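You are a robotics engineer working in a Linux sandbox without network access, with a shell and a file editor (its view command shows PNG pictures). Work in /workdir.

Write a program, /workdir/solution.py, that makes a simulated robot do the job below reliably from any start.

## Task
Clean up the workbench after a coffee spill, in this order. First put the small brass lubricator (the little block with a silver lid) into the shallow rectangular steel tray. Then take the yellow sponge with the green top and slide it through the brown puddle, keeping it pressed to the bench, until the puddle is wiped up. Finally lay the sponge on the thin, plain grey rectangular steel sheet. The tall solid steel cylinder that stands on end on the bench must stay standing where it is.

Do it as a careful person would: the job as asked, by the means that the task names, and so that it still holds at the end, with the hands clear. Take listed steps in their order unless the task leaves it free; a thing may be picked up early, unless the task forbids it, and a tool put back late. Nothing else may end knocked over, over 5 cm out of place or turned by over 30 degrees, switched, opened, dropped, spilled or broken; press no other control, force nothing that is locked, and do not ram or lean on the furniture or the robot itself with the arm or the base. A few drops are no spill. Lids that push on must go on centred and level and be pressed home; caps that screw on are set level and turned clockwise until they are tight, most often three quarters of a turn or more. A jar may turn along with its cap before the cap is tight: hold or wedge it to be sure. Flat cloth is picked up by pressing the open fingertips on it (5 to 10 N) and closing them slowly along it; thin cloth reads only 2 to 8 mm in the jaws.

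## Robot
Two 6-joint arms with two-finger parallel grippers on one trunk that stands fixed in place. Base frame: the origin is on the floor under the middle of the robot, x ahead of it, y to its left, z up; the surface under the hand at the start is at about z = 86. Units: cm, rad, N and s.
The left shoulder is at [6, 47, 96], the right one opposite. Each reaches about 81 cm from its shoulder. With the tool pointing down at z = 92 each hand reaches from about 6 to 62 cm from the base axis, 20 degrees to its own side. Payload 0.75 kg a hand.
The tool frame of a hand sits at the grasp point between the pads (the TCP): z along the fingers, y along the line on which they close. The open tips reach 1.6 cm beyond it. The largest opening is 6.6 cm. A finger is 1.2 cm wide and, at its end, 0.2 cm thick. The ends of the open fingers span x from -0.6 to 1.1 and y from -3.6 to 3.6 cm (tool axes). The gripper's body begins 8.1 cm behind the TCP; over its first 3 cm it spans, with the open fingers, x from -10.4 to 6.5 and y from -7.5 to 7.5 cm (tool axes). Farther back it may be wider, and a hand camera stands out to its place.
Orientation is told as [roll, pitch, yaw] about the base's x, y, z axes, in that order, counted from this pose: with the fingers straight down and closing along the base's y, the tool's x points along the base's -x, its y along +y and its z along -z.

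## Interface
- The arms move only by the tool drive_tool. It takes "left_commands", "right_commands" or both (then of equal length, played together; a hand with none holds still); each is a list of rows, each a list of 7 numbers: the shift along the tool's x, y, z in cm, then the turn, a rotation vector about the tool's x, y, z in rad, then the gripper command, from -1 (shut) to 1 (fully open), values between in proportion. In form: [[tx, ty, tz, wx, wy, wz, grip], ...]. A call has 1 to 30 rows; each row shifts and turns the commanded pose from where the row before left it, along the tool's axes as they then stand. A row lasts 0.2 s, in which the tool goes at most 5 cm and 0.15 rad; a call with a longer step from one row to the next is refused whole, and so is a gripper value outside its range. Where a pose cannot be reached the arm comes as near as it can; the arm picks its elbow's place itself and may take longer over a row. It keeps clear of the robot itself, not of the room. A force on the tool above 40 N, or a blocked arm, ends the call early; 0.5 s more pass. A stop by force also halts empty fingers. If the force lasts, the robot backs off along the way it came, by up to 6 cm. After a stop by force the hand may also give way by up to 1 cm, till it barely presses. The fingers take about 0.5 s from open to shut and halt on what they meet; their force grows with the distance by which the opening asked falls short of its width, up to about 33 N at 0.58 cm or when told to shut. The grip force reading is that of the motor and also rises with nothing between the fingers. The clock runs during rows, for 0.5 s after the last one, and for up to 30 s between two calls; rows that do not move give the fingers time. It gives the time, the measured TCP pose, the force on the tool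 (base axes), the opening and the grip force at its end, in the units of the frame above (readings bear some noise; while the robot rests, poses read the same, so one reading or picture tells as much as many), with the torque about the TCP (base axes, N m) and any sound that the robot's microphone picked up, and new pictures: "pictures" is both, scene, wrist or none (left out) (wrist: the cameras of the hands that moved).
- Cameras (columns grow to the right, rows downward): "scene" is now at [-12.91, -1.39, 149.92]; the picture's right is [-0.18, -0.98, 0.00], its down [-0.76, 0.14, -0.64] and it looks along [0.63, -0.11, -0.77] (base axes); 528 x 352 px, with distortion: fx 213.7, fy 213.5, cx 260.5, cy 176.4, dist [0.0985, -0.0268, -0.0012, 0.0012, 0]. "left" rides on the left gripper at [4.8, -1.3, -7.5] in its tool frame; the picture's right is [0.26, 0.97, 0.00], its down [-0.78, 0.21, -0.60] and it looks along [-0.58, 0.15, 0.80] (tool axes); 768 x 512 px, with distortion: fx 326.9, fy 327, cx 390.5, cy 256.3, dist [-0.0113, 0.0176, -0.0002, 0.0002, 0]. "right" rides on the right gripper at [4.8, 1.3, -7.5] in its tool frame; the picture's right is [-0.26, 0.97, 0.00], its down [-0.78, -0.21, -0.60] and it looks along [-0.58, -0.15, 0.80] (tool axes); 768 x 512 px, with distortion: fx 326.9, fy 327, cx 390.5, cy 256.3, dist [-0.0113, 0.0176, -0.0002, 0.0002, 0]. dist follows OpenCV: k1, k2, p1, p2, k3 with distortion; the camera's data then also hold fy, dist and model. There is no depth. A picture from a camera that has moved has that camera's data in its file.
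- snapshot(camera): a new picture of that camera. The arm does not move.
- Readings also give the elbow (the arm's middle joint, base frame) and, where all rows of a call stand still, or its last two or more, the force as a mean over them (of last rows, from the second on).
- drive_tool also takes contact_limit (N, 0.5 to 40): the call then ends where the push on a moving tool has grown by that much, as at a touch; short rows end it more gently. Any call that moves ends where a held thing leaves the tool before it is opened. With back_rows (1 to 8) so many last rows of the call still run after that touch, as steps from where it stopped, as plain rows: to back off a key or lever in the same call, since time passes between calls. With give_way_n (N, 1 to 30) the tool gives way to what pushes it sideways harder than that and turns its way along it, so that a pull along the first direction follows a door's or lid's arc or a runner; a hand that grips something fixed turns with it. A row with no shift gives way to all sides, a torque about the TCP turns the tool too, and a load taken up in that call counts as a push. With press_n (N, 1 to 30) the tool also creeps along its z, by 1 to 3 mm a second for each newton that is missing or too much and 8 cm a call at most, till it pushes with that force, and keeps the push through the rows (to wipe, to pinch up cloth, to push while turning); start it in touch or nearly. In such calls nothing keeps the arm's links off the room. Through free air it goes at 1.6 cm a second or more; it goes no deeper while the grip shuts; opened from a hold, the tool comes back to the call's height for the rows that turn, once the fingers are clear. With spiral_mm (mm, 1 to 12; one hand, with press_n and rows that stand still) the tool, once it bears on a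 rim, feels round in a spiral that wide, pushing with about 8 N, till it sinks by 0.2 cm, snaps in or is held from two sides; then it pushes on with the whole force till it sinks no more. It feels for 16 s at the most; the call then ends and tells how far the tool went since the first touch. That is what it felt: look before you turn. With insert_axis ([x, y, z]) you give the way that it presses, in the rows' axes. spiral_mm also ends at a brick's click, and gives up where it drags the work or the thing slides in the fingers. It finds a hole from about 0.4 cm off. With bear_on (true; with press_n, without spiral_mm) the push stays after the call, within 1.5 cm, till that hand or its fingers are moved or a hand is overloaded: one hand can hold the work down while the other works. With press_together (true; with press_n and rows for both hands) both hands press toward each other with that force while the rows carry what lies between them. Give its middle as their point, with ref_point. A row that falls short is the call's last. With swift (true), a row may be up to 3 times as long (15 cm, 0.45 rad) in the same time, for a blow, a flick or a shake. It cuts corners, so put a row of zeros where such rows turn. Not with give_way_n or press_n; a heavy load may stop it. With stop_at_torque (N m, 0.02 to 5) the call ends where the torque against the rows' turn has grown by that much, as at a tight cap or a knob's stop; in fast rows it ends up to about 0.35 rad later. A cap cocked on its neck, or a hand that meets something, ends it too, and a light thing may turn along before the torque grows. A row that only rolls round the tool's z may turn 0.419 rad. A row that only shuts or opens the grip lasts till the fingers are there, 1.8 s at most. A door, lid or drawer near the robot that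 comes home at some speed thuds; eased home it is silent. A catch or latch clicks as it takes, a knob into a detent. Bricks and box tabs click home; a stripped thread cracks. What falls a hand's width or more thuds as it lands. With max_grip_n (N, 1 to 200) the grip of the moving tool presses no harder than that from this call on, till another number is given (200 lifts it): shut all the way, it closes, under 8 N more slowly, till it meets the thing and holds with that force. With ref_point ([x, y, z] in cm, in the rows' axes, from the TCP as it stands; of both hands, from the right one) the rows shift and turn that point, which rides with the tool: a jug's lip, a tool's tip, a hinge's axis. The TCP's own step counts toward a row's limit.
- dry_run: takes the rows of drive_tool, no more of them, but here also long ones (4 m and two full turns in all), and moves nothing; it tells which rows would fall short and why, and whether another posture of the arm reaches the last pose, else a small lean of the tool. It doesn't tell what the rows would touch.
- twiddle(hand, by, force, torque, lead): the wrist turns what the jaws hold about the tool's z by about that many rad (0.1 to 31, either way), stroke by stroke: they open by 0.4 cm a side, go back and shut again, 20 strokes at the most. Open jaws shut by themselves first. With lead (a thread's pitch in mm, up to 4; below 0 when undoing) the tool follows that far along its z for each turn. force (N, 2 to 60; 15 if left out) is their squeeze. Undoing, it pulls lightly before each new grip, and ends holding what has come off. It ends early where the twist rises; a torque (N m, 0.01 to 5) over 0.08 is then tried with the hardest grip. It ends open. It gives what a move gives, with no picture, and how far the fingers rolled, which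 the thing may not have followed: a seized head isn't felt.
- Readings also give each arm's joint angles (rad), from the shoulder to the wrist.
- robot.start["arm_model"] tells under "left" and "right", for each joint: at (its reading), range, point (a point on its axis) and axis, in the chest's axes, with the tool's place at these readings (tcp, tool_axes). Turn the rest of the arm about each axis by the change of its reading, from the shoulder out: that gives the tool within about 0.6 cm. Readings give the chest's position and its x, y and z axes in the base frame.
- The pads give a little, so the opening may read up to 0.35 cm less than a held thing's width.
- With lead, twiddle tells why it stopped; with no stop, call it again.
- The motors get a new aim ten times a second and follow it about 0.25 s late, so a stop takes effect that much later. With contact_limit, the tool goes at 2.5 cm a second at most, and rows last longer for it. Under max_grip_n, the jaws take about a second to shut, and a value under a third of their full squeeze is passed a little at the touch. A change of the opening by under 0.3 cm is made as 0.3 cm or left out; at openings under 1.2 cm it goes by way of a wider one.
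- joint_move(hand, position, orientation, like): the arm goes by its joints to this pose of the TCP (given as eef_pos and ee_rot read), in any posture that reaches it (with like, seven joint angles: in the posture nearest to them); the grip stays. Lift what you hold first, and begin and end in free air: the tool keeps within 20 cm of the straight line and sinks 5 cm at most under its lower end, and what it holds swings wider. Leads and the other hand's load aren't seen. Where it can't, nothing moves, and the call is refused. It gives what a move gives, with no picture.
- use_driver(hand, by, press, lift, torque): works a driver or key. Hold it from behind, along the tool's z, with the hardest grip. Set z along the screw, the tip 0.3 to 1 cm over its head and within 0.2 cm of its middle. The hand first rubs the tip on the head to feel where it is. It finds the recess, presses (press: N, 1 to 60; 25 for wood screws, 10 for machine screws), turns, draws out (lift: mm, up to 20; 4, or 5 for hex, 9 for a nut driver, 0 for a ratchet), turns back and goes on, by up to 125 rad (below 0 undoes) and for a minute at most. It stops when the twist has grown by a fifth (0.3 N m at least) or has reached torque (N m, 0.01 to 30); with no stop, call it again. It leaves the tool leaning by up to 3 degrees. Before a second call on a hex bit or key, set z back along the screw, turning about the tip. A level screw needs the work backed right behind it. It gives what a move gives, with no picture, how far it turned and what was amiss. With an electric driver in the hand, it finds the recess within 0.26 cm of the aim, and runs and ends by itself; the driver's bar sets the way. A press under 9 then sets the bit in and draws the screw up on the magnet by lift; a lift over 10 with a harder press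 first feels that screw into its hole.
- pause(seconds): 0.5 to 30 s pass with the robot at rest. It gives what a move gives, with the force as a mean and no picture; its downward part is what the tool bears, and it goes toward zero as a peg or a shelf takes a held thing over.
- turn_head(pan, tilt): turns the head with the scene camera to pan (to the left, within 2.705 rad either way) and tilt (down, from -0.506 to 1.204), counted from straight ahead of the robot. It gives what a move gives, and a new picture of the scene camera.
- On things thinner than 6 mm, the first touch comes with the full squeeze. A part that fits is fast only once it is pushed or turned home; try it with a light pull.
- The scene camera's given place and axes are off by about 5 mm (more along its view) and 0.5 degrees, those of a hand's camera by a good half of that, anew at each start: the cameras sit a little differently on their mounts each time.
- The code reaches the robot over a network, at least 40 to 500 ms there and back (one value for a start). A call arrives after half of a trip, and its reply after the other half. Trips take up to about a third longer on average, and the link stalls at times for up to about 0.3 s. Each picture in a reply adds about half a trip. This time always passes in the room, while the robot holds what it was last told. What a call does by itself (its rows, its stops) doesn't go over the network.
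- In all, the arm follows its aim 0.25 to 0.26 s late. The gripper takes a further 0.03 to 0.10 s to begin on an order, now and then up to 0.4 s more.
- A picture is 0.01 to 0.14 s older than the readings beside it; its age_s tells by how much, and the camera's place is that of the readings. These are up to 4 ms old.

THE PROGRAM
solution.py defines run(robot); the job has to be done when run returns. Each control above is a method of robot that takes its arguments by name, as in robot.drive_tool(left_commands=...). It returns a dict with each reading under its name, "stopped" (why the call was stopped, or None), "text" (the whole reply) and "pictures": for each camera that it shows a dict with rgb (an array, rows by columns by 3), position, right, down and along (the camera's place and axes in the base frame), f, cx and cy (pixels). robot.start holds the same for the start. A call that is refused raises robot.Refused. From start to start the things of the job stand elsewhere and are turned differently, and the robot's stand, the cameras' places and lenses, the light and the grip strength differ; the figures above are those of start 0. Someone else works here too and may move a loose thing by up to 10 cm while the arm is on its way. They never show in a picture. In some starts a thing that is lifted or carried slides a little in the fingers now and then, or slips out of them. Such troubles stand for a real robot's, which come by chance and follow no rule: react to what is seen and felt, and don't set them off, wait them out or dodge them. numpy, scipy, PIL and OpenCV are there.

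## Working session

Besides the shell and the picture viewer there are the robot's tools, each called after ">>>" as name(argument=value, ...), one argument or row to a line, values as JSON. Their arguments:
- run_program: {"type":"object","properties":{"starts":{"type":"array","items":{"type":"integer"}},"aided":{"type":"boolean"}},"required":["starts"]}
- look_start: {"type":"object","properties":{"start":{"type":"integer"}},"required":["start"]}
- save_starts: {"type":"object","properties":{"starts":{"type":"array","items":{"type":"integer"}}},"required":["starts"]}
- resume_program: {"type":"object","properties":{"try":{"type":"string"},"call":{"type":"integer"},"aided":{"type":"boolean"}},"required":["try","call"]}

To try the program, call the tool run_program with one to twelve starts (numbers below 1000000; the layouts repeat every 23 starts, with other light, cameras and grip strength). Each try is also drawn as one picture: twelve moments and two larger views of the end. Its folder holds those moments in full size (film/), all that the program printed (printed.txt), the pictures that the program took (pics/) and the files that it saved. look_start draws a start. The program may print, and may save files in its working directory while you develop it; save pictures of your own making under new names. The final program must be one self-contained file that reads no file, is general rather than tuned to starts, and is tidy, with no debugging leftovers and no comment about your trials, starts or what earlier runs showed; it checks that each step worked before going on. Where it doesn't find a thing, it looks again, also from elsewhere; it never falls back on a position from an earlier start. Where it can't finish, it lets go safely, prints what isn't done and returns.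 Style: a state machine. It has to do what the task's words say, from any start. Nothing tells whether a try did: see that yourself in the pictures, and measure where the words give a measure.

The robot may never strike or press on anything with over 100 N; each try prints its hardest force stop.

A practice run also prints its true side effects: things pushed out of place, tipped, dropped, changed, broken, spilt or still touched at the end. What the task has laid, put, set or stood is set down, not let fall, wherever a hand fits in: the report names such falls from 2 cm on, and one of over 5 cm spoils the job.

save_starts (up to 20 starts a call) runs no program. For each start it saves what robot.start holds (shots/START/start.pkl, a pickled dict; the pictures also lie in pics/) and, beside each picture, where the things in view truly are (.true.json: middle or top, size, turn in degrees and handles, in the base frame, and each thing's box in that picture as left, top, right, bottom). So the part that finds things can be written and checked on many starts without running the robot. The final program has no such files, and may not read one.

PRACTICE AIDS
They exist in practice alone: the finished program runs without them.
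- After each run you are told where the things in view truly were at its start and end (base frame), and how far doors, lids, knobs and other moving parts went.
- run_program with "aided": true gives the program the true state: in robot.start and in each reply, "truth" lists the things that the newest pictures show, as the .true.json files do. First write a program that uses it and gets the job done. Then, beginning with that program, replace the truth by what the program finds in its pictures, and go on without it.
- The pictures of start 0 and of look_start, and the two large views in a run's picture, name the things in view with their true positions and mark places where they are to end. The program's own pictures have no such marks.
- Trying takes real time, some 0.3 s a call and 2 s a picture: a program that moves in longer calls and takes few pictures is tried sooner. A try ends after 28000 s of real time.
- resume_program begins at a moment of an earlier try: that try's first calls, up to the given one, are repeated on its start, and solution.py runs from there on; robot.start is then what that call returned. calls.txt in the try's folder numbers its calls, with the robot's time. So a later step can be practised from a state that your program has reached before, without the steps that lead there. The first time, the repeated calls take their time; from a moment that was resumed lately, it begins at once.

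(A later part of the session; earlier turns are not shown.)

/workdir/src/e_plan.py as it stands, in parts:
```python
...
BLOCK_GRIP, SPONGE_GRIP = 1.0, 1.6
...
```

>>> run_program(
  starts=[48,49,51,52,53,54,55,56,58,59,61,19],
  aided=true,
)

```text
start 48: the program ran to its end; ended at 202 s after 150 calls; force stops 0; side effects: none; picture: runs/013_start48/film.png
truly, at the start (base frame, cm): brass lubricator middle [36.3, -16.3, 87.5], turned 15.0 degrees; steel parts tray middle [57.4, -32.7, 87.1], turned 40.0 degrees; sponge middle [44.1, 19.7, 87.6]; steel tender panel middle [57.1, 10.1, 86.1], turned 92.0 degrees; steel billet middle [46.7, -49.4, 93.0], turned -120.0 degrees; 15 mm spanner middle [57.0, -9.5, 86.4], turned -88.0 degrees; sanding block middle [60.5, 24.5, 87.5], turned -2.0 degrees
truly, at the end (base frame, cm): brass lubricator middle [57.4, -32.6, 87.9], turned -74.0 degrees; steel parts tray middle [57.4, -32.7, 87.1], turned 40.0 degrees; sponge middle [57.5, 8.1, 89.5]; steel tender panel middle [57.1, 10.1, 86.1], turned 92.0 degrees; steel billet middle [46.7, -49.4, 93.0], turned -120.0 degrees; hammer middle [56.5, 61.0, 87.6], turned -88.0 degrees; mesh rig crank middle [66.0, -49.1, 90.0], turned to 0.0 degrees (shut 0.0, open 360.0); bronze bush middle [68.0, 42.0, 88.2], slid to 0.0 (shut 0.0, open 1.3); sanding block middle [60.5, 24.5, 87.5], turned -2.0 degrees; gear with a started bush middle [68.0, 42.0, 87.0], turned -90.0 degrees
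truly, parts that move: bronze bush slides from 0 (shut) to 13 (open) mm: 0 at the start, 0 to 0 on the way, 0 at the end; mesh rig crank turns from 0 (shut) to 360 (open) degrees: 0 at the start, 0 to 0 on the way, 0 at the end; spoke's cross strip turns from 0 (shut) to 360 (open) degrees: 0 at the start, 0 to 0 on the way, 0 at the end; top tool chest drawer slides from 0 (shut) to 375 (open) mm: 0 at the start, 0 to 0 on the way, 0 at the end; second tool chest drawer slides from 0 (shut) to 375 (open) mm: 0 at the start, 0 to 0 on the way, 0 at the end; pump ram slides from 0 (shut) to 32 (open) mm: 0 at the start, 0 to 0 on the way, 0 at the end; test pump lever turns from 0 (shut) to 40 (open) degrees: -0 at the start, -0 to -0 on the way, -0 at the end; let-off valve turns from 0 (shut) to 90 (open) degrees: 0 at the start, 0 to 0 on the way, 0 at the end
take_block: the lubricator is gone
survey seek_block take_block let_go survey seek_block take_block put_block survey review seek_sponge take_sponge wipe check_wipe lay_sponge survey review let_go t=202

start 49: the program ran to its end; ended at 272 s after 188 calls; force stops 0; side effects: none; picture: runs/013_start49/film.png
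truly, at the start (base frame, cm): brass lubricator middle [35.3, -12.0, 87.5], turned -34.0 degrees; steel parts tray middle [59.5, -31.8, 87.1], turned 53.0 degrees; sponge middle [29.0, 8.6, 87.6]; steel tender panel middle [51.3, 13.1, 86.1], turned 4.0 degrees; steel billet middle [46.4, -49.7, 93.0], turned 176.0 degrees; 15 mm spanner middle [52.0, -9.5, 86.4], turned -88.0 degrees; new change gear middle [65.0, -15.0, 86.6], turned -90.0 degrees; sanding block middle [55.5, 24.5, 87.5], turned -2.0 degrees; mesh rig crank middle [61.0, -49.1, 90.0], turned to 0.0 degrees (shut 0.0, open 360.0); top tool chest drawer middle [41.6, -34.0, 66.5], slid to 0.0 (shut 0.0, open 37.5); oily eccentric middle [68.0, 7.0, 86.8], turned -40.0 degrees; thin slide block middle [71.0, -40.0, 86.5], turned -86.0 degrees
truly, at the end (base frame, cm): brass lubricator middle [60.6, -31.3, 87.9], turned -75.0 degrees; steel parts tray middle [59.5, -31.8, 87.1], turned 53.0 degrees; sponge middle [50.4, 15.0, 87.9]; steel tender panel middle [51.3, 13.1, 86.1], turned 4.0 degrees; steel billet middle [46.4, -49.7, 93.0], turned 176.0 degrees; hammer middle [51.5, 61.0, 87.6], turned -88.0 degrees; mesh rig crank middle [61.0, -49.1, 90.0], turned to 0.0 degrees (shut 0.0, open 360.0); bronze bush middle [63.0, 42.0, 88.2], slid to 0.0 (shut 0.0, open 1.3); gear with a started bush middle [63.0, 42.0, 87.0], turned -90.0 degrees; spoke's cross strip middle [63.0, 54.0, 86.4], turned to 0.0 degrees (shut 0.0, open 360.0); spoke with an unset rivet middle [63.0, 54.0, 86.5], turned -85.0 degrees; sanding block middle [55.5, 24.5, 87.5], turned -2.0 degrees; bronze bush middle [63.0, 33.0, 88.2], slid to 0.0 (shut 0.0, open 1.3); drilled steel strake middle [55.2, 70.8, 86.4],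 turned -88.0 degrees; gear with a started bush middle [63.0, 33.0, 87.0], turned -90.0 degrees; drilled steel strake middle [58.6, 71.4, 86.4], turned -90.0 degrees
truly, parts that move: mesh rig crank turns from 0 (shut) to 360 (open) degrees: 0 at the start, 0 to 0 on the way, 0 at the end; top tool chest drawer slides from 0 (shut) to 375 (open) mm: 0 at the start, 0 to 0 on the way, 0 at the end; spoke's cross strip turns from 0 (shut) to 360 (open) degrees: 0 at the start, 0 to 0 on the way, 0 at the end; bronze bush slides from 0 (shut) to 13 (open) mm: 0 at the start, 0 to 0 on the way, 0 at the end; test pump lever turns from 0 (shut) to 40 (open) degrees: -0 at the start, -0 to -0 on the way, -0 at the end; pump ram slides from 0 (shut) to 32 (open) mm: 0 at the start, 0 to 0 on the way, 0 at the end; gauge lifting knob slides from 0 (shut) to 24 (open) mm: -0 at the start, -0 to -0 on the way, -0 at the end; let-off valve turns from 0 (shut) to 90 (open) degrees: 0 at the start, 0 to 0 on the way, 0 at the end
the place is out of safe reach
seek_block: the lubricator is nowhere to be seen
the place is out of safe reach
seek_block: the lubricator is nowhere to be seen
the place is out of safe reach
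survey seek_block let_go survey seek_block let_go survey seek_block take_block put_block survey review seek_sponge take_sponge wipe check_wipe lay_sponge survey review let_go t=272

start 51: the program ran to its end; ended at 214 s after 147 calls; force stops 0; side effects: none; picture: runs/013_start51/film.png
truly, at the start (base frame, cm): brass lubricator middle [34.0, -12.3, 87.5], turned 76.0 degrees; steel parts tray middle [58.5, -26.1, 87.1], turned 168.0 degrees; sponge middle [34.5, 20.4, 87.6]; steel tender panel middle [52.7, 21.1, 86.1], turned -8.0 degrees; steel billet middle [40.7, -29.3, 93.0], turned 19.0 degrees; 15 mm spanner middle [52.0, 0.5, 86.4], turned -88.0 degrees; new change gear middle [65.0, -5.0, 86.6], turned -90.0 degrees; mesh rig crank middle [61.0, -39.1, 90.0], turned to 0.0 degrees (shut 0.0, open 360.0); top tool chest drawer middle [41.6, -24.0, 66.5], slid to 0.0 (shut 0.0, open 37.5); sanding block middle [55.5, 34.5, 87.5], turned -2.0 degrees
truly, at the end (base frame, cm): brass lubricator middle [59.2, -26.0, 87.9], turned 100.0 degrees; steel parts tray middle [58.4, -26.1, 87.1], turned 168.0 degrees; sponge middle [51.1, 21.9, 89.5]; steel tender panel middle [52.7, 21.1, 86.1], turned -8.0 degrees; steel billet middle [40.7, -29.3, 93.0], turned 19.0 degrees; hammer middle [51.5, 71.0, 87.6], turned -88.0 degrees; sanding block middle [55.5, 34.5, 87.5], turned -2.0 degrees; mesh rig crank middle [61.0, -39.1, 90.0], turned to 0.0 degrees (shut 0.0, open 360.0); bronze bush middle [63.0, 52.0, 88.2], slid to 0.0 (shut 0.0, open 1.3); bronze bush middle [63.0, 43.0, 88.2], slid to 0.0 (shut 0.0, open 1.3); gear with a started bush middle [63.0, 52.0, 87.0], turned -90.0 degrees; gear with a started bush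 middle [63.0, 43.0, 87.0], turned -90.0 degrees; ink pad middle [41.0, -80.0, 86.8], turned -90.0 degrees; spoke's cross strip middle [63.0, 64.0, 86.4], turned to 0.0 degrees (shut 0.0, open 360.0); spoke with an unset rivet middle [63.0, 64.0, 86.5], turned -85.0 degrees
truly, parts that move: mesh rig crank turns from 0 (shut) to 360 (open) degrees: 0 at the start, 0 to 0 on the way, 0 at the end; top tool chest drawer slides from 0 (shut) to 375 (open) mm: 0 at the start, 0 to 0 on the way, 0 at the end; bronze bush slides from 0 (shut) to 13 (open) mm: 0 at the start, 0 to 0 on the way, 0 at the end; spoke's cross strip turns from 0 (shut) to 360 (open) degrees: 0 at the start, 0 to 0 on the way, 0 at the end; second tool chest drawer slides from 0 (shut) to 375 (open) mm: 0 at the start, 0 to 0 on the way, 0 at the end; pump ram slides from 0 (shut) to 32 (open) mm: 0 at the start, 0 to 0 on the way, 0 at the end; test pump lever turns from 0 (shut) to 40 (open) degrees: -0 at the start, -0 to -0 on the way, -0 at the end; let-off valve turns from 0 (shut) to 90 (open) degrees: 0 at the start, 0 to 0 on the way, 0 at the end
check_wipe: the hand is empty
Not everything that the job needs is in sight.
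Not done: the puddle is not wiped up
Not done: the sponge is not on the sheet
survey seek_block take_block put_block survey review seek_sponge take_sponge wipe check_wipe let_go survey let_go t=214

start 52: the program ran to its end; ended at 193 s after 152 calls; force stops 0; side effects: none; picture: runs/013_start52/film.png
truly, at the start (base frame, cm): brass lubricator middle [30.6, -5.3, 87.5], turned 14.0 degrees; steel parts tray middle [44.8, -25.9, 87.1], turned -11.0 degrees; sponge middle [34.6, 31.0, 87.6]; steel tender panel middle [56.9, 21.2, 86.1], turned 85.0 degrees; steel billet middle [43.7, -38.1, 93.0], turned 138.0 degrees; 15 mm spanner middle [52.0, 0.5, 86.4], turned -88.0 degrees; new change gear middle [65.0, -5.0, 86.6], turned -90.0 degrees; mesh rig crank middle [61.0, -39.1, 90.0], turned to 0.0 degrees (shut 0.0, open 360.0); sanding block middle [55.5, 34.5, 87.5], turned -2.0 degrees; top tool chest drawer middle [41.6, -24.0, 66.5], slid to 0.0 (shut 0.0, open 37.5)
truly, at the end (base frame, cm): brass lubricator middle [44.2, -24.1, 87.9], turned -4.0 degrees; steel parts tray middle [44.8, -25.9, 87.1], turned -11.0 degrees; sponge middle [57.0, 21.6, 87.9]; steel tender panel middle [56.9, 21.2, 86.1], turned 85.0 degrees; steel billet middle [43.7, -38.1, 93.0], turned 138.0 degrees; hammer middle [51.5, 71.0, 87.6], turned -88.0 degrees; sanding block middle [55.5, 34.5, 87.5], turned -2.0 degrees; mesh rig crank middle [61.0, -39.1, 90.0], turned to 0.0 degrees (shut 0.0, open 360.0); bronze bush middle [63.0, 43.0, 88.2], slid to 0.0 (shut 0.0, open 1.3); bronze bush middle [63.0, 52.0, 88.2], slid to 0.0 (shut 0.0, open 1.3); gear with a started bush middle [63.0, 43.0, 87.0], turned -90.0 degrees; gear with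 a started bush middle [63.0, 52.0, 87.0], turned -90.0 degrees; ink pad middle [41.0, -80.0, 86.8], turned -90.0 degrees; spoke's cross strip middle [63.0, 64.0, 86.4], turned to 0.0 degrees (shut 0.0, open 360.0); spoke with an unset rivet middle [63.0, 64.0, 86.5], turned -85.0 degrees
truly, parts that move: mesh rig crank turns from 0 (shut) to 360 (open) degrees: 0 at the start, 0 to 0 on the way, 0 at the end; top tool chest drawer slides from 0 (shut) to 375 (open) mm: 0 at the start, 0 to 0 on the way, 0 at the end; bronze bush slides from 0 (shut) to 13 (open) mm: 0 at the start, 0 to 0 on the way, 0 at the end; spoke's cross strip turns from 0 (shut) to 360 (open) degrees: 0 at the start, 0 to 0 on the way, 0 at the end; second tool chest drawer slides from 0 (shut) to 375 (open) mm: 0 at the start, 0 to 0 on the way, 0 at the end; pump ram slides from 0 (shut) to 32 (open) mm: 0 at the start, 0 to 0 on the way, 0 at the end; test pump lever turns from 0 (shut) to 40 (open) degrees: -0 at the start, -0 to -0 on the way, -0 at the end; bath timer turns from 0 (shut) to 180 (open) degrees: 0 at the start, 0 to 0 on the way, 0 at the end
take_block: the lubricator is gone
survey seek_block take_block let_go survey seek_block take_block put_block survey review seek_sponge take_sponge wipe check_wipe lay_sponge survey review let_go t=193

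start 53: the program ran to its end; ended at 187 s after 147 calls; force stops 0; side effects: none; picture: runs/013_start53/film.png
truly, at the start (base frame, cm): brass lubricator middle [28.0, -0.8, 87.5], turned -120.0 degrees; steel parts tray middle [60.6, -25.0, 87.1], turned -176.0 degrees; sponge middle [30.1, 27.0, 87.6]; steel tender panel middle [52.7, 18.2, 86.1], turned -1.0 degrees; steel billet middle [36.7, -27.4, 93.0], turned -23.0 degrees; 15 mm spanner middle [52.0, -4.5, 86.4], turned -88.0 degrees; sanding block middle [55.5, 29.5, 87.5], turned -2.0 degrees; new change gear middle [65.0, -10.0, 86.6], turned -90.0 degrees
truly, at the end (base frame, cm): brass lubricator middle [59.7, -25.6, 87.9], turned 110.0 degrees; steel parts tray middle [60.6, -25.0, 87.1], turned -176.0 degrees; sponge middle [52.7, 19.6, 87.9]; steel tender panel middle [52.7, 18.2, 86.1], turned -1.0 degrees; steel billet middle [36.7, -27.4, 93.0], turned -23.0 degrees; hammer middle [51.5, 66.0, 87.6], turned -88.0 degrees; mesh rig crank middle [61.0, -44.1, 90.0], turned to 0.0 degrees (shut 0.0, open 360.0); sanding block middle [55.5, 29.5, 87.5], turned -2.0 degrees; bronze bush middle [63.0, 47.0, 88.2], slid to 0.0 (shut 0.0, open 1.3); gear with a started bush middle [63.0, 47.0, 87.0], turned -90.0 degrees; bronze bush middle [63.0, 38.0, 88.2], slid to 0.0 (shut 0.0, open 1.3); gear with a started bush middle [63.0, 38.0, 87.0], turned -90.0 degrees; spoke's cross strip middle [63.0, 59.0, 86.4], turned to 0.0 degrees (shut 0.0, open 360.0); spoke with an unset rivet middle [63.0, 59.0, 86.5], turned -85.0 degrees; drilled steel strake middle [55.2, 75.8, 86.4], turned -88.0 degrees
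truly, parts that move: bronze bush slides from 0 (shut) to 13 (open) mm: 0 at the start, 0 to 0 on the way, 0 at the end; spoke's cross strip turns from 0 (shut) to 360 (open) degrees: 0 at the start, 0 to 0 on the way, 0 at the end; mesh rig crank turns from 0 (shut) to 360 (open) degrees: 0 at the start, 0 to 0 on the way, 0 at the end; top tool chest drawer slides from 0 (shut) to 375 (open) mm: 0 at the start, 0 to 0 on the way, 0 at the end; pump ram slides from 0 (shut) to 32 (open) mm: 0 at the start, 0 to 0 on the way, 0 at the end; test pump lever turns from 0 (shut) to 40 (open) degrees: -0 at the start, -0 to -0 on the way, -0 at the end; let-off valve turns from 0 (shut) to 90 (open) degrees: 0 at the start, 0 to 0 on the way, 0 at the end; second tool chest drawer slides from 0 (shut) to 375 (open) mm: 0 at the start, 0 to 0 on the way, 0 at the end
survey seek_block take_block put_block survey review seek_sponge take_sponge wipe check_wipe lay_sponge survey review let_go t=187

start 54: the program ran to its end; ended at 159 s after 145 calls; force stops 0; side effects: none; picture: runs/013_start54/film.png
truly, at the start (base frame, cm): brass lubricator middle [34.8, -4.4, 87.5], turned 23.0 degrees; steel parts tray middle [45.1, -29.0, 87.1], turned -127.0 degrees; sponge middle [41.9, 22.0, 87.6]; steel tender panel middle [55.0, 14.0, 86.1], turned -90.0 degrees; steel billet middle [58.9, -35.4, 93.0], turned 89.0 degrees; 15 mm spanner middle [52.0, -4.5, 86.4], turned -88.0 degrees; new change gear middle [65.0, -10.0, 86.6], turned -90.0 degrees; sanding block middle [55.5, 29.5, 87.5], turned -2.0 degrees; top tool chest drawer middle [41.6, -29.0, 66.5], slid to 0.0 (shut 0.0, open 37.5)
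truly, at the end (base frame, cm): brass lubricator middle [45.0, -28.9, 87.9], turned -30.0 degrees; steel parts tray middle [45.1, -29.0, 87.1], turned -127.0 degrees; sponge middle [54.1, 14.3, 89.5]; steel tender panel middle [55.0, 14.0, 86.1], turned -90.0 degrees; steel billet middle [58.9, -35.4, 93.0], turned 89.0 degrees; hammer middle [51.5, 66.0, 87.6], turned -88.0 degrees; mesh rig crank middle [61.0, -44.1, 90.0], turned to 0.0 degrees (shut 0.0, open 360.0); sanding block middle [55.5, 29.5, 87.5], turned -2.0 degrees; bronze bush middle [63.0, 47.0, 88.2], slid to 0.0 (shut 0.0, open 1.3); gear with a started bush middle [63.0, 47.0, 87.0], turned -90.0 degrees; bronze bush middle [63.0, 38.0, 88.2], slid to 0.0 (shut 0.0, open 1.3); gear with a started bush middle [63.0, 38.0, 87.0], turned -90.0 degrees; spoke's cross strip middle [63.0, 59.0, 86.4], turned to 0.0 degrees (shut 0.0, open 360.0); spoke with an unset rivet middle [63.0, 59.0, 86.5], turned -85.0 degrees; drilled steel strake middle [55.2, 75.8, 86.4], turned -88.0 degrees
truly, parts that move: top tool chest drawer slides from 0 (shut) to 375 (open) mm: 0 at the start, 0 to 0 on the way, 0 at the end; bronze bush slides from 0 (shut) to 13 (open) mm: 0 at the start, 0 to 0 on the way, 0 at the end; spoke's cross strip turns from 0 (shut) to 360 (open) degrees: 0 at the start, 0 to 0 on the way, 0 at the end; mesh rig crank turns from 0 (shut) to 360 (open) degrees: 0 at the start, 0 to 0 on the way, 0 at the end; second tool chest drawer slides from 0 (shut) to 375 (open) mm: 0 at the start, 0 to 0 on the way, 0 at the end; pump ram slides from 0 (shut) to 32 (open) mm: 0 at the start, 0 to 0 on the way, 0 at the end; test pump lever turns from 0 (shut) to 40 (open) degrees: -0 at the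 start, -0 to -0 on the way, -0 at the end; bath timer turns from 0 (shut) to 180 (open) degrees: 0 at the start, 0 to 0 on the way, 0 at the end
survey seek_block take_block put_block survey review seek_sponge take_sponge wipe check_wipe lay_sponge survey review let_go t=158

start 55: the program ran to its end; ended at 190 s after 146 calls; force stops 0; side effects: none; picture: runs/013_start55/film.png
truly, at the start (base frame, cm): brass lubricator middle [41.0, 4.8, 87.5], turned -24.0 degrees; steel parts tray middle [49.4, -17.0, 87.1], turned 177.0 degrees; sponge middle [39.0, 29.7, 87.6]; steel tender panel middle [55.0, 25.3, 86.1], turned -96.0 degrees; steel billet middle [36.3, -30.0, 93.0], turned 0.0 degrees; 15 mm spanner middle [52.0, 5.5, 86.4], turned -88.0 degrees; sanding block middle [55.5, 39.5, 87.5], turned -2.0 degrees; new change gear middle [65.0, 0.0, 86.6], turned -90.0 degrees
truly, at the end (base frame, cm): brass lubricator middle [50.2, -16.7, 87.9], turned -56.0 degrees; steel parts tray middle [49.4, -17.0, 87.1], turned 177.0 degrees; sponge middle [54.0, 26.3, 87.9]; steel tender panel middle [55.0, 25.3, 86.1], turned -96.0 degrees; steel billet middle [36.3, -30.0, 93.0], turned 0.0 degrees; sanding block middle [55.5, 39.5, 87.5], turned -2.0 degrees; hammer middle [51.5, 76.0, 87.6], turned -88.0 degrees; mesh rig crank middle [61.0, -34.1, 90.0], turned to 0.0 degrees (shut 0.0, open 360.0); bronze bush middle [63.0, 48.0, 88.2], slid to 0.0 (shut 0.0, open 1.3); gear with a started bush middle [63.0, 48.0, 87.0], turned -90.0 degrees; bronze bush middle [63.0, 57.0, 88.2], slid to 0.0 (shut 0.0, open 1.3); ink pad middle [41.0, -75.0, 86.8], turned -90.0 degrees; gear with a started bush middle [63.0, 57.0,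 87.0], turned -90.0 degrees; spoke's cross strip middle [63.0, 69.0, 86.4], turned to 0.0 degrees (shut 0.0, open 360.0)
truly, parts that move: bronze bush slides from 0 (shut) to 13 (open) mm: 0 at the start, 0 to 0 on the way, 0 at the end; mesh rig crank turns from 0 (shut) to 360 (open) degrees: 0 at the start, 0 to 0 on the way, 0 at the end; top tool chest drawer slides from 0 (shut) to 375 (open) mm: 0 at the start, 0 to 0 on the way, 0 at the end; second tool chest drawer slides from 0 (shut) to 375 (open) mm: 0 at the start, 0 to 0 on the way, 0 at the end; bath timer turns from 0 (shut) to 180 (open) degrees: 0 at the start, 0 to 0 on the way, 0 at the end; pump ram slides from 0 (shut) to 32 (open) mm: 0 at the start, 0 to 0 on the way, 0 at the end; test pump lever turns from 0 (shut) to 40 (open) degrees: -0 at the start, -0 to -0 on the way, -0 at the end; bath lid turns from 0 (shut) to 105 (open) degrees: -0 at the start, -0 to -0 on the way, -0 at the end
survey seek_block take_block put_block survey review seek_sponge take_sponge wipe check_wipe lay_sponge survey review let_go t=189

start 56: the program ran to its end; ended at 201 s after 165 calls; force stops 0; side effects: none; picture: runs/013_start56/film.png
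truly, at the start (base frame, cm): brass lubricator middle [32.8, -13.2, 87.5], turned 150.0 degrees; steel parts tray middle [47.9, -30.8, 87.1], turned -168.0 degrees; sponge middle [43.8, 16.9, 87.6]; steel tender panel middle [55.0, 9.0, 86.1], turned -90.0 degrees; steel billet middle [37.7, -44.0, 93.0], turned 38.0 degrees; 15 mm spanner middle [52.0, -9.5, 86.4], turned -88.0 degrees; new change gear middle [65.0, -15.0, 86.6], turned -90.0 degrees; sanding block middle [55.5, 24.5, 87.5], turned -2.0 degrees; mesh rig crank middle [61.0, -49.1, 90.0], turned to 0.0 degrees (shut 0.0, open 360.0); top tool chest drawer middle [41.6, -34.0, 66.5], slid to 0.0 (shut 0.0, open 37.5); oily eccentric middle [68.0, 7.0, 86.8], turned -40.0 degrees; thin slide block middle [71.0, -40.0, 86.5], turned -86.0 degrees
truly, at the end (base frame, cm): brass lubricator middle [47.9, -30.9, 87.9], turned 113.0 degrees; steel parts tray middle [47.9, -30.8, 87.1], turned -168.0 degrees; sponge middle [54.8, 9.8, 89.5]; steel tender panel middle [55.0, 9.0, 86.1], turned -90.0 degrees; steel billet middle [37.7, -44.0, 93.0], turned 38.0 degrees; hammer middle [51.5, 61.0, 87.6], turned -88.0 degrees; mesh rig crank middle [61.0, -49.1, 90.0], turned to 0.0 degrees (shut 0.0, open 360.0); bronze bush middle [63.0, 42.0, 88.2], slid to 0.0 (shut 0.0, open 1.3); gear with a started bush middle [63.0, 42.0, 87.0], turned -90.0 degrees; spoke's cross strip middle [63.0, 54.0, 86.4], turned to 0.0 degrees (shut 0.0, open 360.0); spoke with an unset rivet middle [63.0, 54.0, 86.5], turned -85.0 degrees; sanding block middle [55.5, 24.5, 87.5], turned -2.0 degrees; drilled steel strake middle [55.2, 70.8, 86.4], turned -88.0 degrees; bronze bush middle [63.0, 33.0, 88.2], slid to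 0.0 (shut 0.0, open 1.3); gear with a started bush middle [63.0, 33.0, 87.0], turned -90.0 degrees; drilled steel strake middle [58.6, 71.4, 86.4], turned -90.0 degrees
truly, parts that move: mesh rig crank turns from 0 (shut) to 360 (open) degrees: 0 at the start, 0 to 0 on the way, 0 at the end; top tool chest drawer slides from 0 (shut) to 375 (open) mm: 0 at the start, 0 to 0 on the way, 0 at the end; spoke's cross strip turns from 0 (shut) to 360 (open) degrees: 0 at the start, 0 to 0 on the way, 0 at the end; bronze bush slides from 0 (shut) to 13 (open) mm: 0 at the start, 0 to 0 on the way, 0 at the end; second tool chest drawer slides from 0 (shut) to 375 (open) mm: 0 at the start, 0 to 0 on the way, 0 at the end; pump ram slides from 0 (shut) to 32 (open) mm: 0 at the start, 0 to 0 on the way, 0 at the end; test pump lever turns from 0 (shut) to 40 (open) degrees: -0 at the start, -0 to -0 on the way, -0 at the end; bath timer turns from 0 (shut) to 180 (open) degrees: 0 at the start, 0 to 0 on the way, 0 at the end
Not everything that the job needs is in sight.
Not done: the sponge is not on the sheet
survey seek_block take_block put_block survey review seek_sponge take_sponge wipe check_wipe lay_sponge survey let_go t=201

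start 58: the program ran to its end; ended at 266 s after 175 calls; force stops 0; side effects: sponge was dropped, not set down; sponge was let fall 13 cm into its place; picture: runs/013_start58/film.png
truly, at the start (base frame, cm): brass lubricator middle [31.5, -2.4, 87.5], turned 71.0 degrees; steel parts tray middle [58.9, -30.0, 87.1], turned -117.0 degrees; sponge middle [28.3, 30.8, 87.6]; steel tender panel middle [53.5, 13.8, 86.1], turned 3.0 degrees; steel billet middle [35.9, -47.9, 93.0], turned -72.0 degrees; sanding block middle [55.5, 29.5, 87.5], turned -2.0 degrees; 15 mm spanner middle [52.0, -4.5, 86.4], turned -88.0 degrees; oily eccentric middle [68.0, 12.0, 86.8], turned -40.0 degrees; sooty clack valve middle [68.4, 21.2, 87.8], turned -60.0 degrees; bronze bush middle [63.0, 38.0, 88.2], slid to 0.0 (shut 0.0, open 1.3); gear with a started bush middle [63.0, 38.0, 87.0], turned -90.0 degrees; new change gear middle [65.0, -10.0, 86.6], turned -90.0 degrees
truly, at the end (base frame, cm): brass lubricator middle [59.5, -29.0, 87.9], turned 109.0 degrees; steel parts tray middle [58.9, -30.0, 87.1], turned -117.0 degrees; sponge middle [64.7, 54.2, 88.5]; steel tender panel middle [53.5, 13.8, 86.1], turned 3.0 degrees; steel billet middle [35.9, -47.9, 93.0], turned -72.0 degrees; hammer middle [51.5, 66.0, 87.6], turned -88.0 degrees; mesh rig crank middle [61.0, -44.1, 90.0], turned to 0.0 degrees (shut 0.0, open 360.0); sanding block middle [55.5, 29.5, 87.5], turned -2.0 degrees; bronze bush middle [63.0, 47.0, 88.2], slid to 0.0 (shut 0.0, open 1.3); gear with a started bush middle [63.0, 47.0, 87.0], turned -90.0 degrees; bronze bush middle [63.0, 38.0, 88.2], slid to 0.0 (shut 0.0, open 1.3); gear with a started bush middle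 [63.0, 38.0, 87.0], turned -90.0 degrees; spoke's cross strip middle [63.0, 59.0, 86.4], turned to 0.0 degrees (shut 0.0, open 360.0); spoke with an unset rivet middle [63.0, 59.0, 86.5], turned -85.0 degrees
truly, parts that move: bronze bush slides from 0 (shut) to 13 (open) mm: 0 at the start, 0 to 0 on the way, 0 at the end; spoke's cross strip turns from 0 (shut) to 360 (open) degrees: 0 at the start, 0 to 0 on the way, 0 at the end; mesh rig crank turns from 0 (shut) to 360 (open) degrees: 0 at the start, 0 to 0 on the way, 0 at the end; top tool chest drawer slides from 0 (shut) to 375 (open) mm: 0 at the start, 0 to 0 on the way, 0 at the end; pump ram slides from 0 (shut) to 32 (open) mm: 0 at the start, 0 to 0 on the way, 0 at the end; test pump lever turns from 0 (shut) to 40 (open) degrees: -0 at the start, -0 to -0 on the way, -0 at the end; let-off valve turns from 0 (shut) to 90 (open) degrees: 0 at the start, 0 to 0 on the way, 0 at the end; gauge lifting knob slides from 0 (shut) to 24 (open) mm: -0 at the start, -0 to -0 on the way, -0 at the end
wipe: the left arm stopped: stopped in row 1 (left hand): the held thing left the tool; the commanded pose is now the measured one
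seek_sponge: the sponge is gone
seek_sponge: the sponge is gone
seek_sponge: the sponge is gone
seek_sponge: the sponge is gone
seek_sponge: the sponge is gone
seek_sponge: the sponge is gone
Not everything that the job needs is in sight.
Not done: the puddle is not wiped up
Not done: the sponge is not on the sheet
survey seek_block take_block put_block survey review seek_sponge take_sponge wipe let_go survey review seek_sponge let_go survey review seek_sponge let_go survey review seek_sponge let_go survey review seek_sponge let_go survey review seek_sponge let_go survey review seek_sponge let_go survey let_go t=266

start 59: the program ran to its end; ended at 181 s after 147 calls; force stops 0; side effects: none; picture: runs/013_start59/film.png
truly, at the start (base frame, cm): brass lubricator middle [41.6, -4.1, 87.5], turned -158.0 degrees; steel parts tray middle [58.8, -23.7, 87.1], turned 16.0 degrees; sponge middle [30.1, 14.9, 87.6]; steel tender panel middle [55.0, 14.0, 86.1], turned -90.0 degrees; steel billet middle [34.3, -30.1, 93.0], turned -117.0 degrees; 15 mm spanner middle [52.0, -4.5, 86.4], turned -88.0 degrees; new change gear middle [65.0, -10.0, 86.6], turned -90.0 degrees; sanding block middle [55.5, 29.5, 87.5], turned -2.0 degrees; top tool chest drawer middle [41.6, -29.0, 66.5], slid to 0.0 (shut 0.0, open 37.5); mesh rig crank middle [61.0, -44.1, 90.0], turned to 0.0 degrees (shut 0.0, open 360.0)
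truly, at the end (base frame, cm): brass lubricator middle [58.6, -22.9, 87.9], turned 115.0 degrees; steel parts tray middle [58.8, -23.7, 87.1], turned 16.0 degrees; sponge middle [38.0, 7.1, 89.2]; steel tender panel middle [55.0, 14.0, 86.1], turned -90.0 degrees; steel billet middle [34.3, -30.1, 93.0], turned -117.0 degrees; hammer middle [51.5, 66.0, 87.6], turned -88.0 degrees; mesh rig crank middle [61.0, -44.1, 90.0], turned to 0.0 degrees (shut 0.0, open 360.0); sanding block middle [55.5, 29.5, 87.5], turned -2.0 degrees; bronze bush middle [63.0, 47.0, 88.2], slid to 0.0 (shut 0.0, open 1.3); gear with a started bush middle [63.0, 47.0, 87.0], turned -90.0 degrees; bronze bush middle [63.0, 38.0, 88.2], slid to 0.0 (shut 0.0, open 1.3); gear with a started bush middle [63.0, 38.0, 87.0], turned -90.0 degrees; spoke's cross strip middle [63.0, 59.0, 86.4], turned to 0.0 degrees (shut 0.0, open 360.0); spoke with an unset rivet middle [63.0, 59.0, 86.5], turned -85.0 degrees
truly, parts that move: top tool chest drawer slides from 0 (shut) to 375 (open) mm: 0 at the start, 0 to 0 on the way, 0 at the end; mesh rig crank turns from 0 (shut) to 360 (open) degrees: 0 at the start, 0 to 0 on the way, 0 at the end; bronze bush slides from 0 (shut) to 13 (open) mm: 0 at the start, 0 to 0 on the way, 0 at the end; spoke's cross strip turns from 0 (shut) to 360 (open) degrees: 0 at the start, 0 to 0 on the way, 0 at the end; bath timer turns from 0 (shut) to 180 (open) degrees: 0 at the start, 0 to 0 on the way, 0 at the end; pump ram slides from 0 (shut) to 32 (open) mm: 0 at the start, 0 to 0 on the way, 0 at the end; test pump lever turns from 0 (shut) to 40 (open) degrees: -0 at the start, -0 to -0 on the way, -0 at the end; let-off valve turns from 0 (shut) to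 90 (open) degrees: 0 at the start, 0 to 0 on the way, 0 at the end
wipe: the left arm stopped: stopped in row 3 (left hand): the held thing left the tool; the commanded pose is now the measured one
Not everything that the job needs is in sight.
Not done: the puddle is not wiped up
Not done: the sponge is not on the sheet
survey seek_block take_block put_block survey review seek_sponge take_sponge wipe let_go survey let_go t=181

start 61: the program ran to its end; ended at 222 s after 194 calls; force stops 0; side effects: none; picture: runs/013_start61/film.png
truly, at the start (base frame, cm): brass lubricator middle [32.4, -24.1, 87.5], turned -165.0 degrees; steel parts tray middle [64.6, -29.1, 87.1], turned 176.0 degrees; sponge middle [36.0, 22.2, 87.6]; steel tender panel middle [55.0, 9.0, 86.1], turned -90.0 degrees; steel billet middle [46.3, -40.0, 93.0], turned -2.0 degrees; 15 mm spanner middle [52.0, -9.5, 86.4], turned -88.0 degrees; sanding block middle [55.5, 24.5, 87.5], turned -2.0 degrees; oily eccentric middle [68.0, 7.0, 86.8], turned -40.0 degrees
truly, at the end (base frame, cm): brass lubricator middle [64.9, -29.0, 87.9], turned 106.0 degrees; steel parts tray middle [64.6, -29.1, 87.1], turned 176.0 degrees; sponge middle [55.1, 12.6, 87.9]; steel tender panel middle [55.0, 9.0, 86.1], turned -90.0 degrees; steel billet middle [46.3, -40.0, 93.0], turned -2.0 degrees; hammer middle [51.5, 61.0, 87.6], turned -88.0 degrees; mesh rig crank middle [61.0, -49.1, 90.0], turned to 0.0 degrees (shut 0.0, open 360.0); bronze bush middle [63.0, 42.0, 88.2], slid to 0.0 (shut 0.0, open 1.3); gear with a started bush middle [63.0, 42.0, 87.0], turned -90.0 degrees; spoke's cross strip middle [63.0, 54.0, 86.4], turned to 0.0 degrees (shut 0.0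, open 360.0); spoke with an unset rivet middle [63.0, 54.0, 86.5], turned -85.0 degrees; drilled steel strake middle [55.2, 70.8, 86.4], turned -88.0 degrees; sanding block middle [55.5, 24.5, 87.5], turned -2.0 degrees; bronze bush middle [63.0, 33.0, 88.2], slid to 0.0 (shut 0.0, open 1.3); gear with a started bush middle [63.0, 33.0, 87.0], turned -90.0 degrees; drilled steel strake middle [58.6, 71.4, 86.4], turned -90.0 degrees
truly, parts that move: spoke's cross strip turns from 0 (shut) to 360 (open) degrees: 0 at the start, 0 to 0 on the way, 0 at the end; bronze bush slides from 0 (shut) to 13 (open) mm: 0 at the start, 0 to 0 on the way, 0 at the end; mesh rig crank turns from 0 (shut) to 360 (open) degrees: 0 at the start, 0 to 0 on the way, 0 at the end; top tool chest drawer slides from 0 (shut) to 375 (open) mm: 0 at the start, 0 to 0 on the way, 0 at the end; second tool chest drawer slides from 0 (shut) to 375 (open) mm: 0 at the start, 0 to 0 on the way, 0 at the end; pump ram slides from 0 (shut) to 32 (open) mm: 0 at the start, 0 to 0 on the way, 0 at the end; test pump lever turns from 0 (shut) to 40 (open) degrees: -0 at the start, -0 to -0 on the way, -0 at the end; bath timer turns from 0 (shut) to 180 (open) degrees: 0 at the start, 0 to 0 on the way, 0 at the end
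put_block: the right arm stopped: stopped in row 1 (right hand): the held thing left the tool; the commanded pose is now the measured one
wipe: the hand is empty
survey seek_block take_block put_block let_go survey seek_block take_block put_block survey review seek_sponge take_sponge wipe let_go survey review seek_sponge take_sponge wipe check_wipe lay_sponge survey review let_go t=222

start 19: the program ran to its end; ended at 257 s after 150 calls; force stops 0; side effects: none; picture: runs/013_start19/film.png
truly, at the start (base frame, cm): brass lubricator middle [42.7, -22.2, 87.5], turned -145.0 degrees; steel parts tray middle [59.0, -32.3, 87.1], turned 118.0 degrees; sponge middle [27.7, 22.6, 87.6]; steel tender panel middle [53.6, 11.2, 86.1], turned 18.0 degrees; steel billet middle [32.9, -44.5, 93.0], turned -133.0 degrees; 15 mm spanner middle [52.0, -9.5, 86.4], turned -88.0 degrees; sanding block middle [55.5, 24.5, 87.5], turned -2.0 degrees; oily eccentric middle [68.0, 7.0, 86.8], turned -40.0 degrees; new change gear middle [65.0, -15.0, 86.6], turned -90.0 degrees
truly, at the end (base frame, cm): brass lubricator middle [59.0, -33.2, 87.9], turned 104.0 degrees; steel parts tray middle [59.0, -32.3, 87.1], turned 118.0 degrees; sponge middle [51.0, 14.6, 87.9]; steel tender panel middle [53.6, 11.2, 86.1], turned 18.0 degrees; steel billet middle [32.9, -44.5, 93.0], turned -133.0 degrees; hammer middle [51.5, 61.0, 87.6], turned -88.0 degrees; mesh rig crank middle [61.0, -49.1, 90.0], turned to 0.0 degrees (shut 0.0, open 360.0); bronze bush middle [63.0, 42.0, 88.2], slid to 0.0 (shut 0.0, open 1.3); gear with a started bush middle [63.0, 42.0, 87.0], turned -90.0 degrees; sanding block middle [55.5, 24.5, 87.5], turned -2.0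 degrees; spoke's cross strip middle [63.0, 54.0, 86.4], turned to 0.0 degrees (shut 0.0, open 360.0); spoke with an unset rivet middle [63.0, 54.0, 86.5], turned -85.0 degrees; bronze bush middle [63.0, 33.0, 88.2], slid to 0.0 (shut 0.0, open 1.3); drilled steel strake middle [55.2, 70.8, 86.4], turned -88.0 degrees; gear with a started bush middle [63.0, 33.0, 87.0], turned -90.0 degrees; drilled steel strake middle [58.6, 71.4, 86.4], turned -90.0 degrees
truly, parts that move: spoke's cross strip turns from 0 (shut) to 360 (open) degrees: 0 at the start, 0 to 0 on the way, 0 at the end; bronze bush slides from 0 (shut) to 13 (open) mm: 0 at the start, 0 to 0 on the way, 0 at the end; mesh rig crank turns from 0 (shut) to 360 (open) degrees: 0 at the start, 0 to 0 on the way, 0 at the end; top tool chest drawer slides from 0 (shut) to 375 (open) mm: 0 at the start, 0 to 0 on the way, 0 at the end; second tool chest drawer slides from 0 (shut) to 375 (open) mm: 0 at the start, 0 to 0 on the way, 0 at the end; pump ram slides from 0 (shut) to 32 (open) mm: 0 at the start, 0 to 0 on the way, 0 at the end; test pump lever turns from 0 (shut) to 40 (open) degrees: -0 at the start, -0 to -0 on the way, -0 at the end; let-off valve turns from 0 (shut) to 90 (open) degrees: 0 at the start, 0 to 0 on the way, 0 at the end
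check_wipe: the hand is empty
Not everything that the job needs is in sight.
Not done: the puddle is not wiped up
Not done: the sponge is not on the sheet
survey seek_block take_block put_block survey review seek_sponge take_sponge wipe check_wipe let_go survey let_go t=257
```

```bash
cd /workdir
cat > t29.py <<'EOF'
from data import *
import sys
for d in sys.argv[1:]:
    M=pickle.load(open(f'runs/{d}/moves.pkl','rb')); print(d); last=None
    for m in M:
        if m[1] in ('take_sponge','wipe','check_wipe','lay_sponge') and m[0]=='left':
            if m[1]!=last: print('\n ',m[1][:6],end=' '); last=m[1]
            if m[1]=='take_sponge' and m[9]>6.4: continue
            print(f'{m[7][2]-86:.1f}/{m[9]:.1f}/{m[8][2]:.0f}',end=' ')
    print()
EOF
python t29.py 013_start48 013_start54 013_start55 013_start58 013_start59 013_start51
```

```text
013_start48

  take_s 1.0/2.4/2 
  wipe 0.9/2.4/-7 1.7/2.4/-8 2.8/2.4/-10 4.2/2.4/-9 5.0/2.4/-9 4.4/2.4/-1 4.8/2.4/-2 5.9/2.4/-1 5.7/2.4/0 5.4/2.4/3 4.9/2.4/2 3.8/2.4/2 3.1/2.4/2 2.2/2.4/2 1.6/2.4/2 1.3/2.4/2 1.0/2.4/2 0.8/2.4/3 0.7/2.4/4 0.7/2.4/6 0.6/2.4/8 0.6/2.4/10 0.4/2.4/13 0.4/2.4/6 0.4/2.4/7 0.4/2.4/7 0.5/2.4/6 0.5/2.4/8 0.4/2.2/12 0.4/2.1/11 0.4/2.1/11 0.4/2.1/11 0.4/2.1/9 0.4/2.2/7 0.4/2.2/6 0.4/2.2/8 0.4/2.2/9 0.4/2.2/7 0.4/2.2/8 
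  check_ 0.4/2.2/2 0.7/2.1/-2 0.9/2.1/-8 1.8/2.1/-9 3.3/2.1/-8 4.6/2.1/-8 5.1/2.1/-2 5.0/2.1/-2 4.8/2.1/-2 5.1/2.1/-4 
  lay_sp 5.2/2.1/2 4.9/2.1/6 4.1/2.1/7 2.8/2.1/1 2.5/2.1/-1 2.1/2.1/-0 1.8/2.1/-0 1.5/2.1/-0 1.2/2.1/0 1.2/6.6/2 1.2/6.6/-0 0.8/6.6/-2 0.9/6.6/-6 2.1/6.6/-5 2.3/6.6/-1 2.3/6.6/-4 2.6/6.6/-6 3.3/6.6/-6 3.9/6.6/-4 5.1/6.6/-4 5.7/6.6/-8 
013_start54

  take_s 1.3/3.8/7 
  wipe 1.4/3.5/-4 2.2/3.4/-7 3.5/3.0/-8 4.8/2.6/-6 5.4/2.5/-7 5.1/2.5/0 5.1/2.5/-4 6.2/2.5/-1 5.8/2.5/0 5.6/2.5/1 5.3/2.5/3 4.6/2.5/5 4.0/2.5/6 3.3/2.5/6 2.6/2.5/9 2.2/2.4/10 2.0/2.4/11 1.8/2.4/11 1.7/2.4/13 1.5/2.4/14 1.3/2.4/15 1.2/2.4/16 1.1/2.5/13 1.2/2.5/13 1.2/2.5/12 1.2/2.5/13 1.3/2.5/10 1.3/2.5/11 1.2/2.4/17 0.9/2.5/15 1.0/2.3/12 1.0/2.0/12 1.0/2.0/10 1.2/2.0/10 1.3/1.9/7 1.6/2.0/9 1.5/1.9/11 1.2/1.8/13 1.2/1.8/11 1.2/1.8/11 
  check_ 1.2/1.8/6 1.4/1.7/-0 2.1/1.7/-4 3.0/1.8/-6 3.8/1.8/-9 5.2/1.8/-8 5.8/1.8/-4 5.5/1.8/-3 5.3/1.8/-2 
  lay_sp 5.3/1.8/-3 4.8/1.8/4 4.1/1.8/6 3.5/1.8/8 3.3/1.8/9 3.0/1.8/10 2.8/1.8/12 2.5/1.8/13 2.3/1.8/15 1.2/6.6/4 1.1/6.6/-1 1.4/6.6/-2 1.9/6.6/-4 2.2/6.6/-5 2.5/6.6/-4 2.7/6.6/-5 2.8/6.6/-7 3.4/6.6/-6 3.6/6.6/-8 4.1/6.6/-7 5.0/6.6/-8 6.1/6.6/-8 
013_start55

  take_s 1.5/3.9/3 
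  wipe 1.6/3.7/-7 2.6/3.5/-9 3.9/3.3/-10 5.1/3.2/-10 5.4/3.2/-4 5.9/3.2/-2 5.6/3.2/1 5.1/3.2/6 4.3/3.2/8 3.5/3.2/7 2.8/3.2/7 2.2/3.2/6 1.9/3.2/8 1.7/3.3/11 1.5/3.3/11 1.3/3.3/13 1.1/3.3/14 0.9/3.3/11 1.0/3.3/7 1.1/3.3/6 1.1/3.3/5 1.1/3.3/5 1.1/3.3/5 0.8/3.3/10 0.9/3.3/9 1.0/3.3/8 1.0/3.3/6 1.1/3.3/6 1.1/3.3/6 1.1/3.3/6 1.3/3.3/3 1.1/3.3/6 1.2/3.3/5 1.2/3.3/5 1.1/3.3/6 1.2/3.3/5 1.2/3.3/4 
  check_ 1.6/3.3/-1 2.2/3.2/-4 2.9/3.2/-7 3.7/3.2/-8 4.6/3.2/-9 5.5/3.2/-9 4.2/3.2/-0 5.1/3.2/-1 5.4/3.2/-0 6.1/3.2/-7 6.6/3.2/-3 5.8/3.2/-4 5.6/3.2/-4 
  lay_sp 5.7/3.2/0 5.1/3.2/6 4.2/3.2/6 3.5/3.2/6 2.9/3.2/4 2.7/3.2/5 2.4/3.2/6 2.1/3.2/6 1.9/3.2/7 1.7/6.6/5 1.6/6.6/1 1.8/6.6/-4 2.8/6.6/-2 2.9/6.6/-4 3.3/6.6/-6 3.7/6.6/-5 4.1/6.6/-7 4.9/6.6/-7 5.7/6.6/-9 
013_start58

  take_s 1.4/4.3/6 
  wipe 2.0/3.9/-7 3.3/3.3/-7 4.5/3.2/-9 5.4/3.0/-9 5.9/3.1/-0 5.6/2.4/0 5.4/2.4/-2 5.3/2.4/-1 5.4/2.4/-3 5.3/2.4/-3 4.7/2.4/1 3.9/2.4/0 3.3/2.4/2 2.8/2.4/4 2.5/2.4/11 2.1/2.4/11 1.9/2.4/11 1.9/2.4/12 1.7/2.4/13 1.5/2.4/14 1.4/2.4/15 1.2/2.3/16 1.0/2.3/14 1.1/2.3/15 0.7/0.1/12 0.7/0.1/6 0.8/0.1/5 0.9/0.1/5 1.2/0.0/5 1.5/0.1/5 1.1/0.1/10 0.5/0.1/5 0.2/0.0/-2 
013_start59

  take_s 1.6/3.8/8 
  wipe 1.8/3.5/-2 2.8/3.3/-6 3.8/2.9/-9 5.0/2.4/-9 5.6/2.1/-8 6.2/1.9/-1 5.9/1.9/-2 5.6/1.9/-2 4.8/1.9/1 4.0/1.9/1 3.3/1.9/2 2.9/1.8/6 2.7/1.8/9 2.2/1.8/10 2.1/1.8/10 2.0/1.8/12 1.9/1.8/12 1.8/1.8/13 1.7/1.8/15 1.5/1.9/17 1.4/1.9/13 1.5/1.9/12 1.5/1.9/12 1.5/1.9/11 1.4/1.9/12 1.4/1.9/14 1.5/1.8/18 1.7/1.8/16 1.9/1.9/16 1.6/2.0/14 1.5/2.0/17 1.7/2.0/17 1.8/2.0/16 1.8/1.9/15 1.5/1.9/14 1.6/1.2/18 0.4/0.0/0 
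013_start51

  take_s 1.4/4.0/7 
  wipe 1.4/3.7/-6 2.5/3.4/-8 3.6/2.7/-9 4.9/2.1/-9 5.4/2.0/-10 6.0/2.0/-0 5.6/2.0/-1 5.5/2.0/0 5.4/2.0/-1 4.7/2.0/2 4.0/1.9/2 3.4/1.9/4 2.8/1.9/9 2.4/1.9/11 2.1/1.9/12 1.9/1.9/13 1.8/1.9/15 1.7/1.9/16 1.6/1.9/15 1.7/2.0/16 1.6/1.7/15 1.5/1.8/9 1.6/1.8/9 1.6/1.7/12 1.8/1.7/14 2.1/1.8/16 1.7/1.4/10 1.4/1.3/11 1.5/1.3/11 1.6/1.3/9 1.9/1.3/11 2.5/1.4/16 2.1/1.3/14 1.6/1.3/12 
  check_ 1.7/1.3/4 2.1/1.3/-2 2.9/1.3/-5 4.0/1.3/-7 5.2/1.3/-8 5.7/1.3/-2 5.5/1.3/-2 5.6/1.3/-2 5.3/1.3/1 
```

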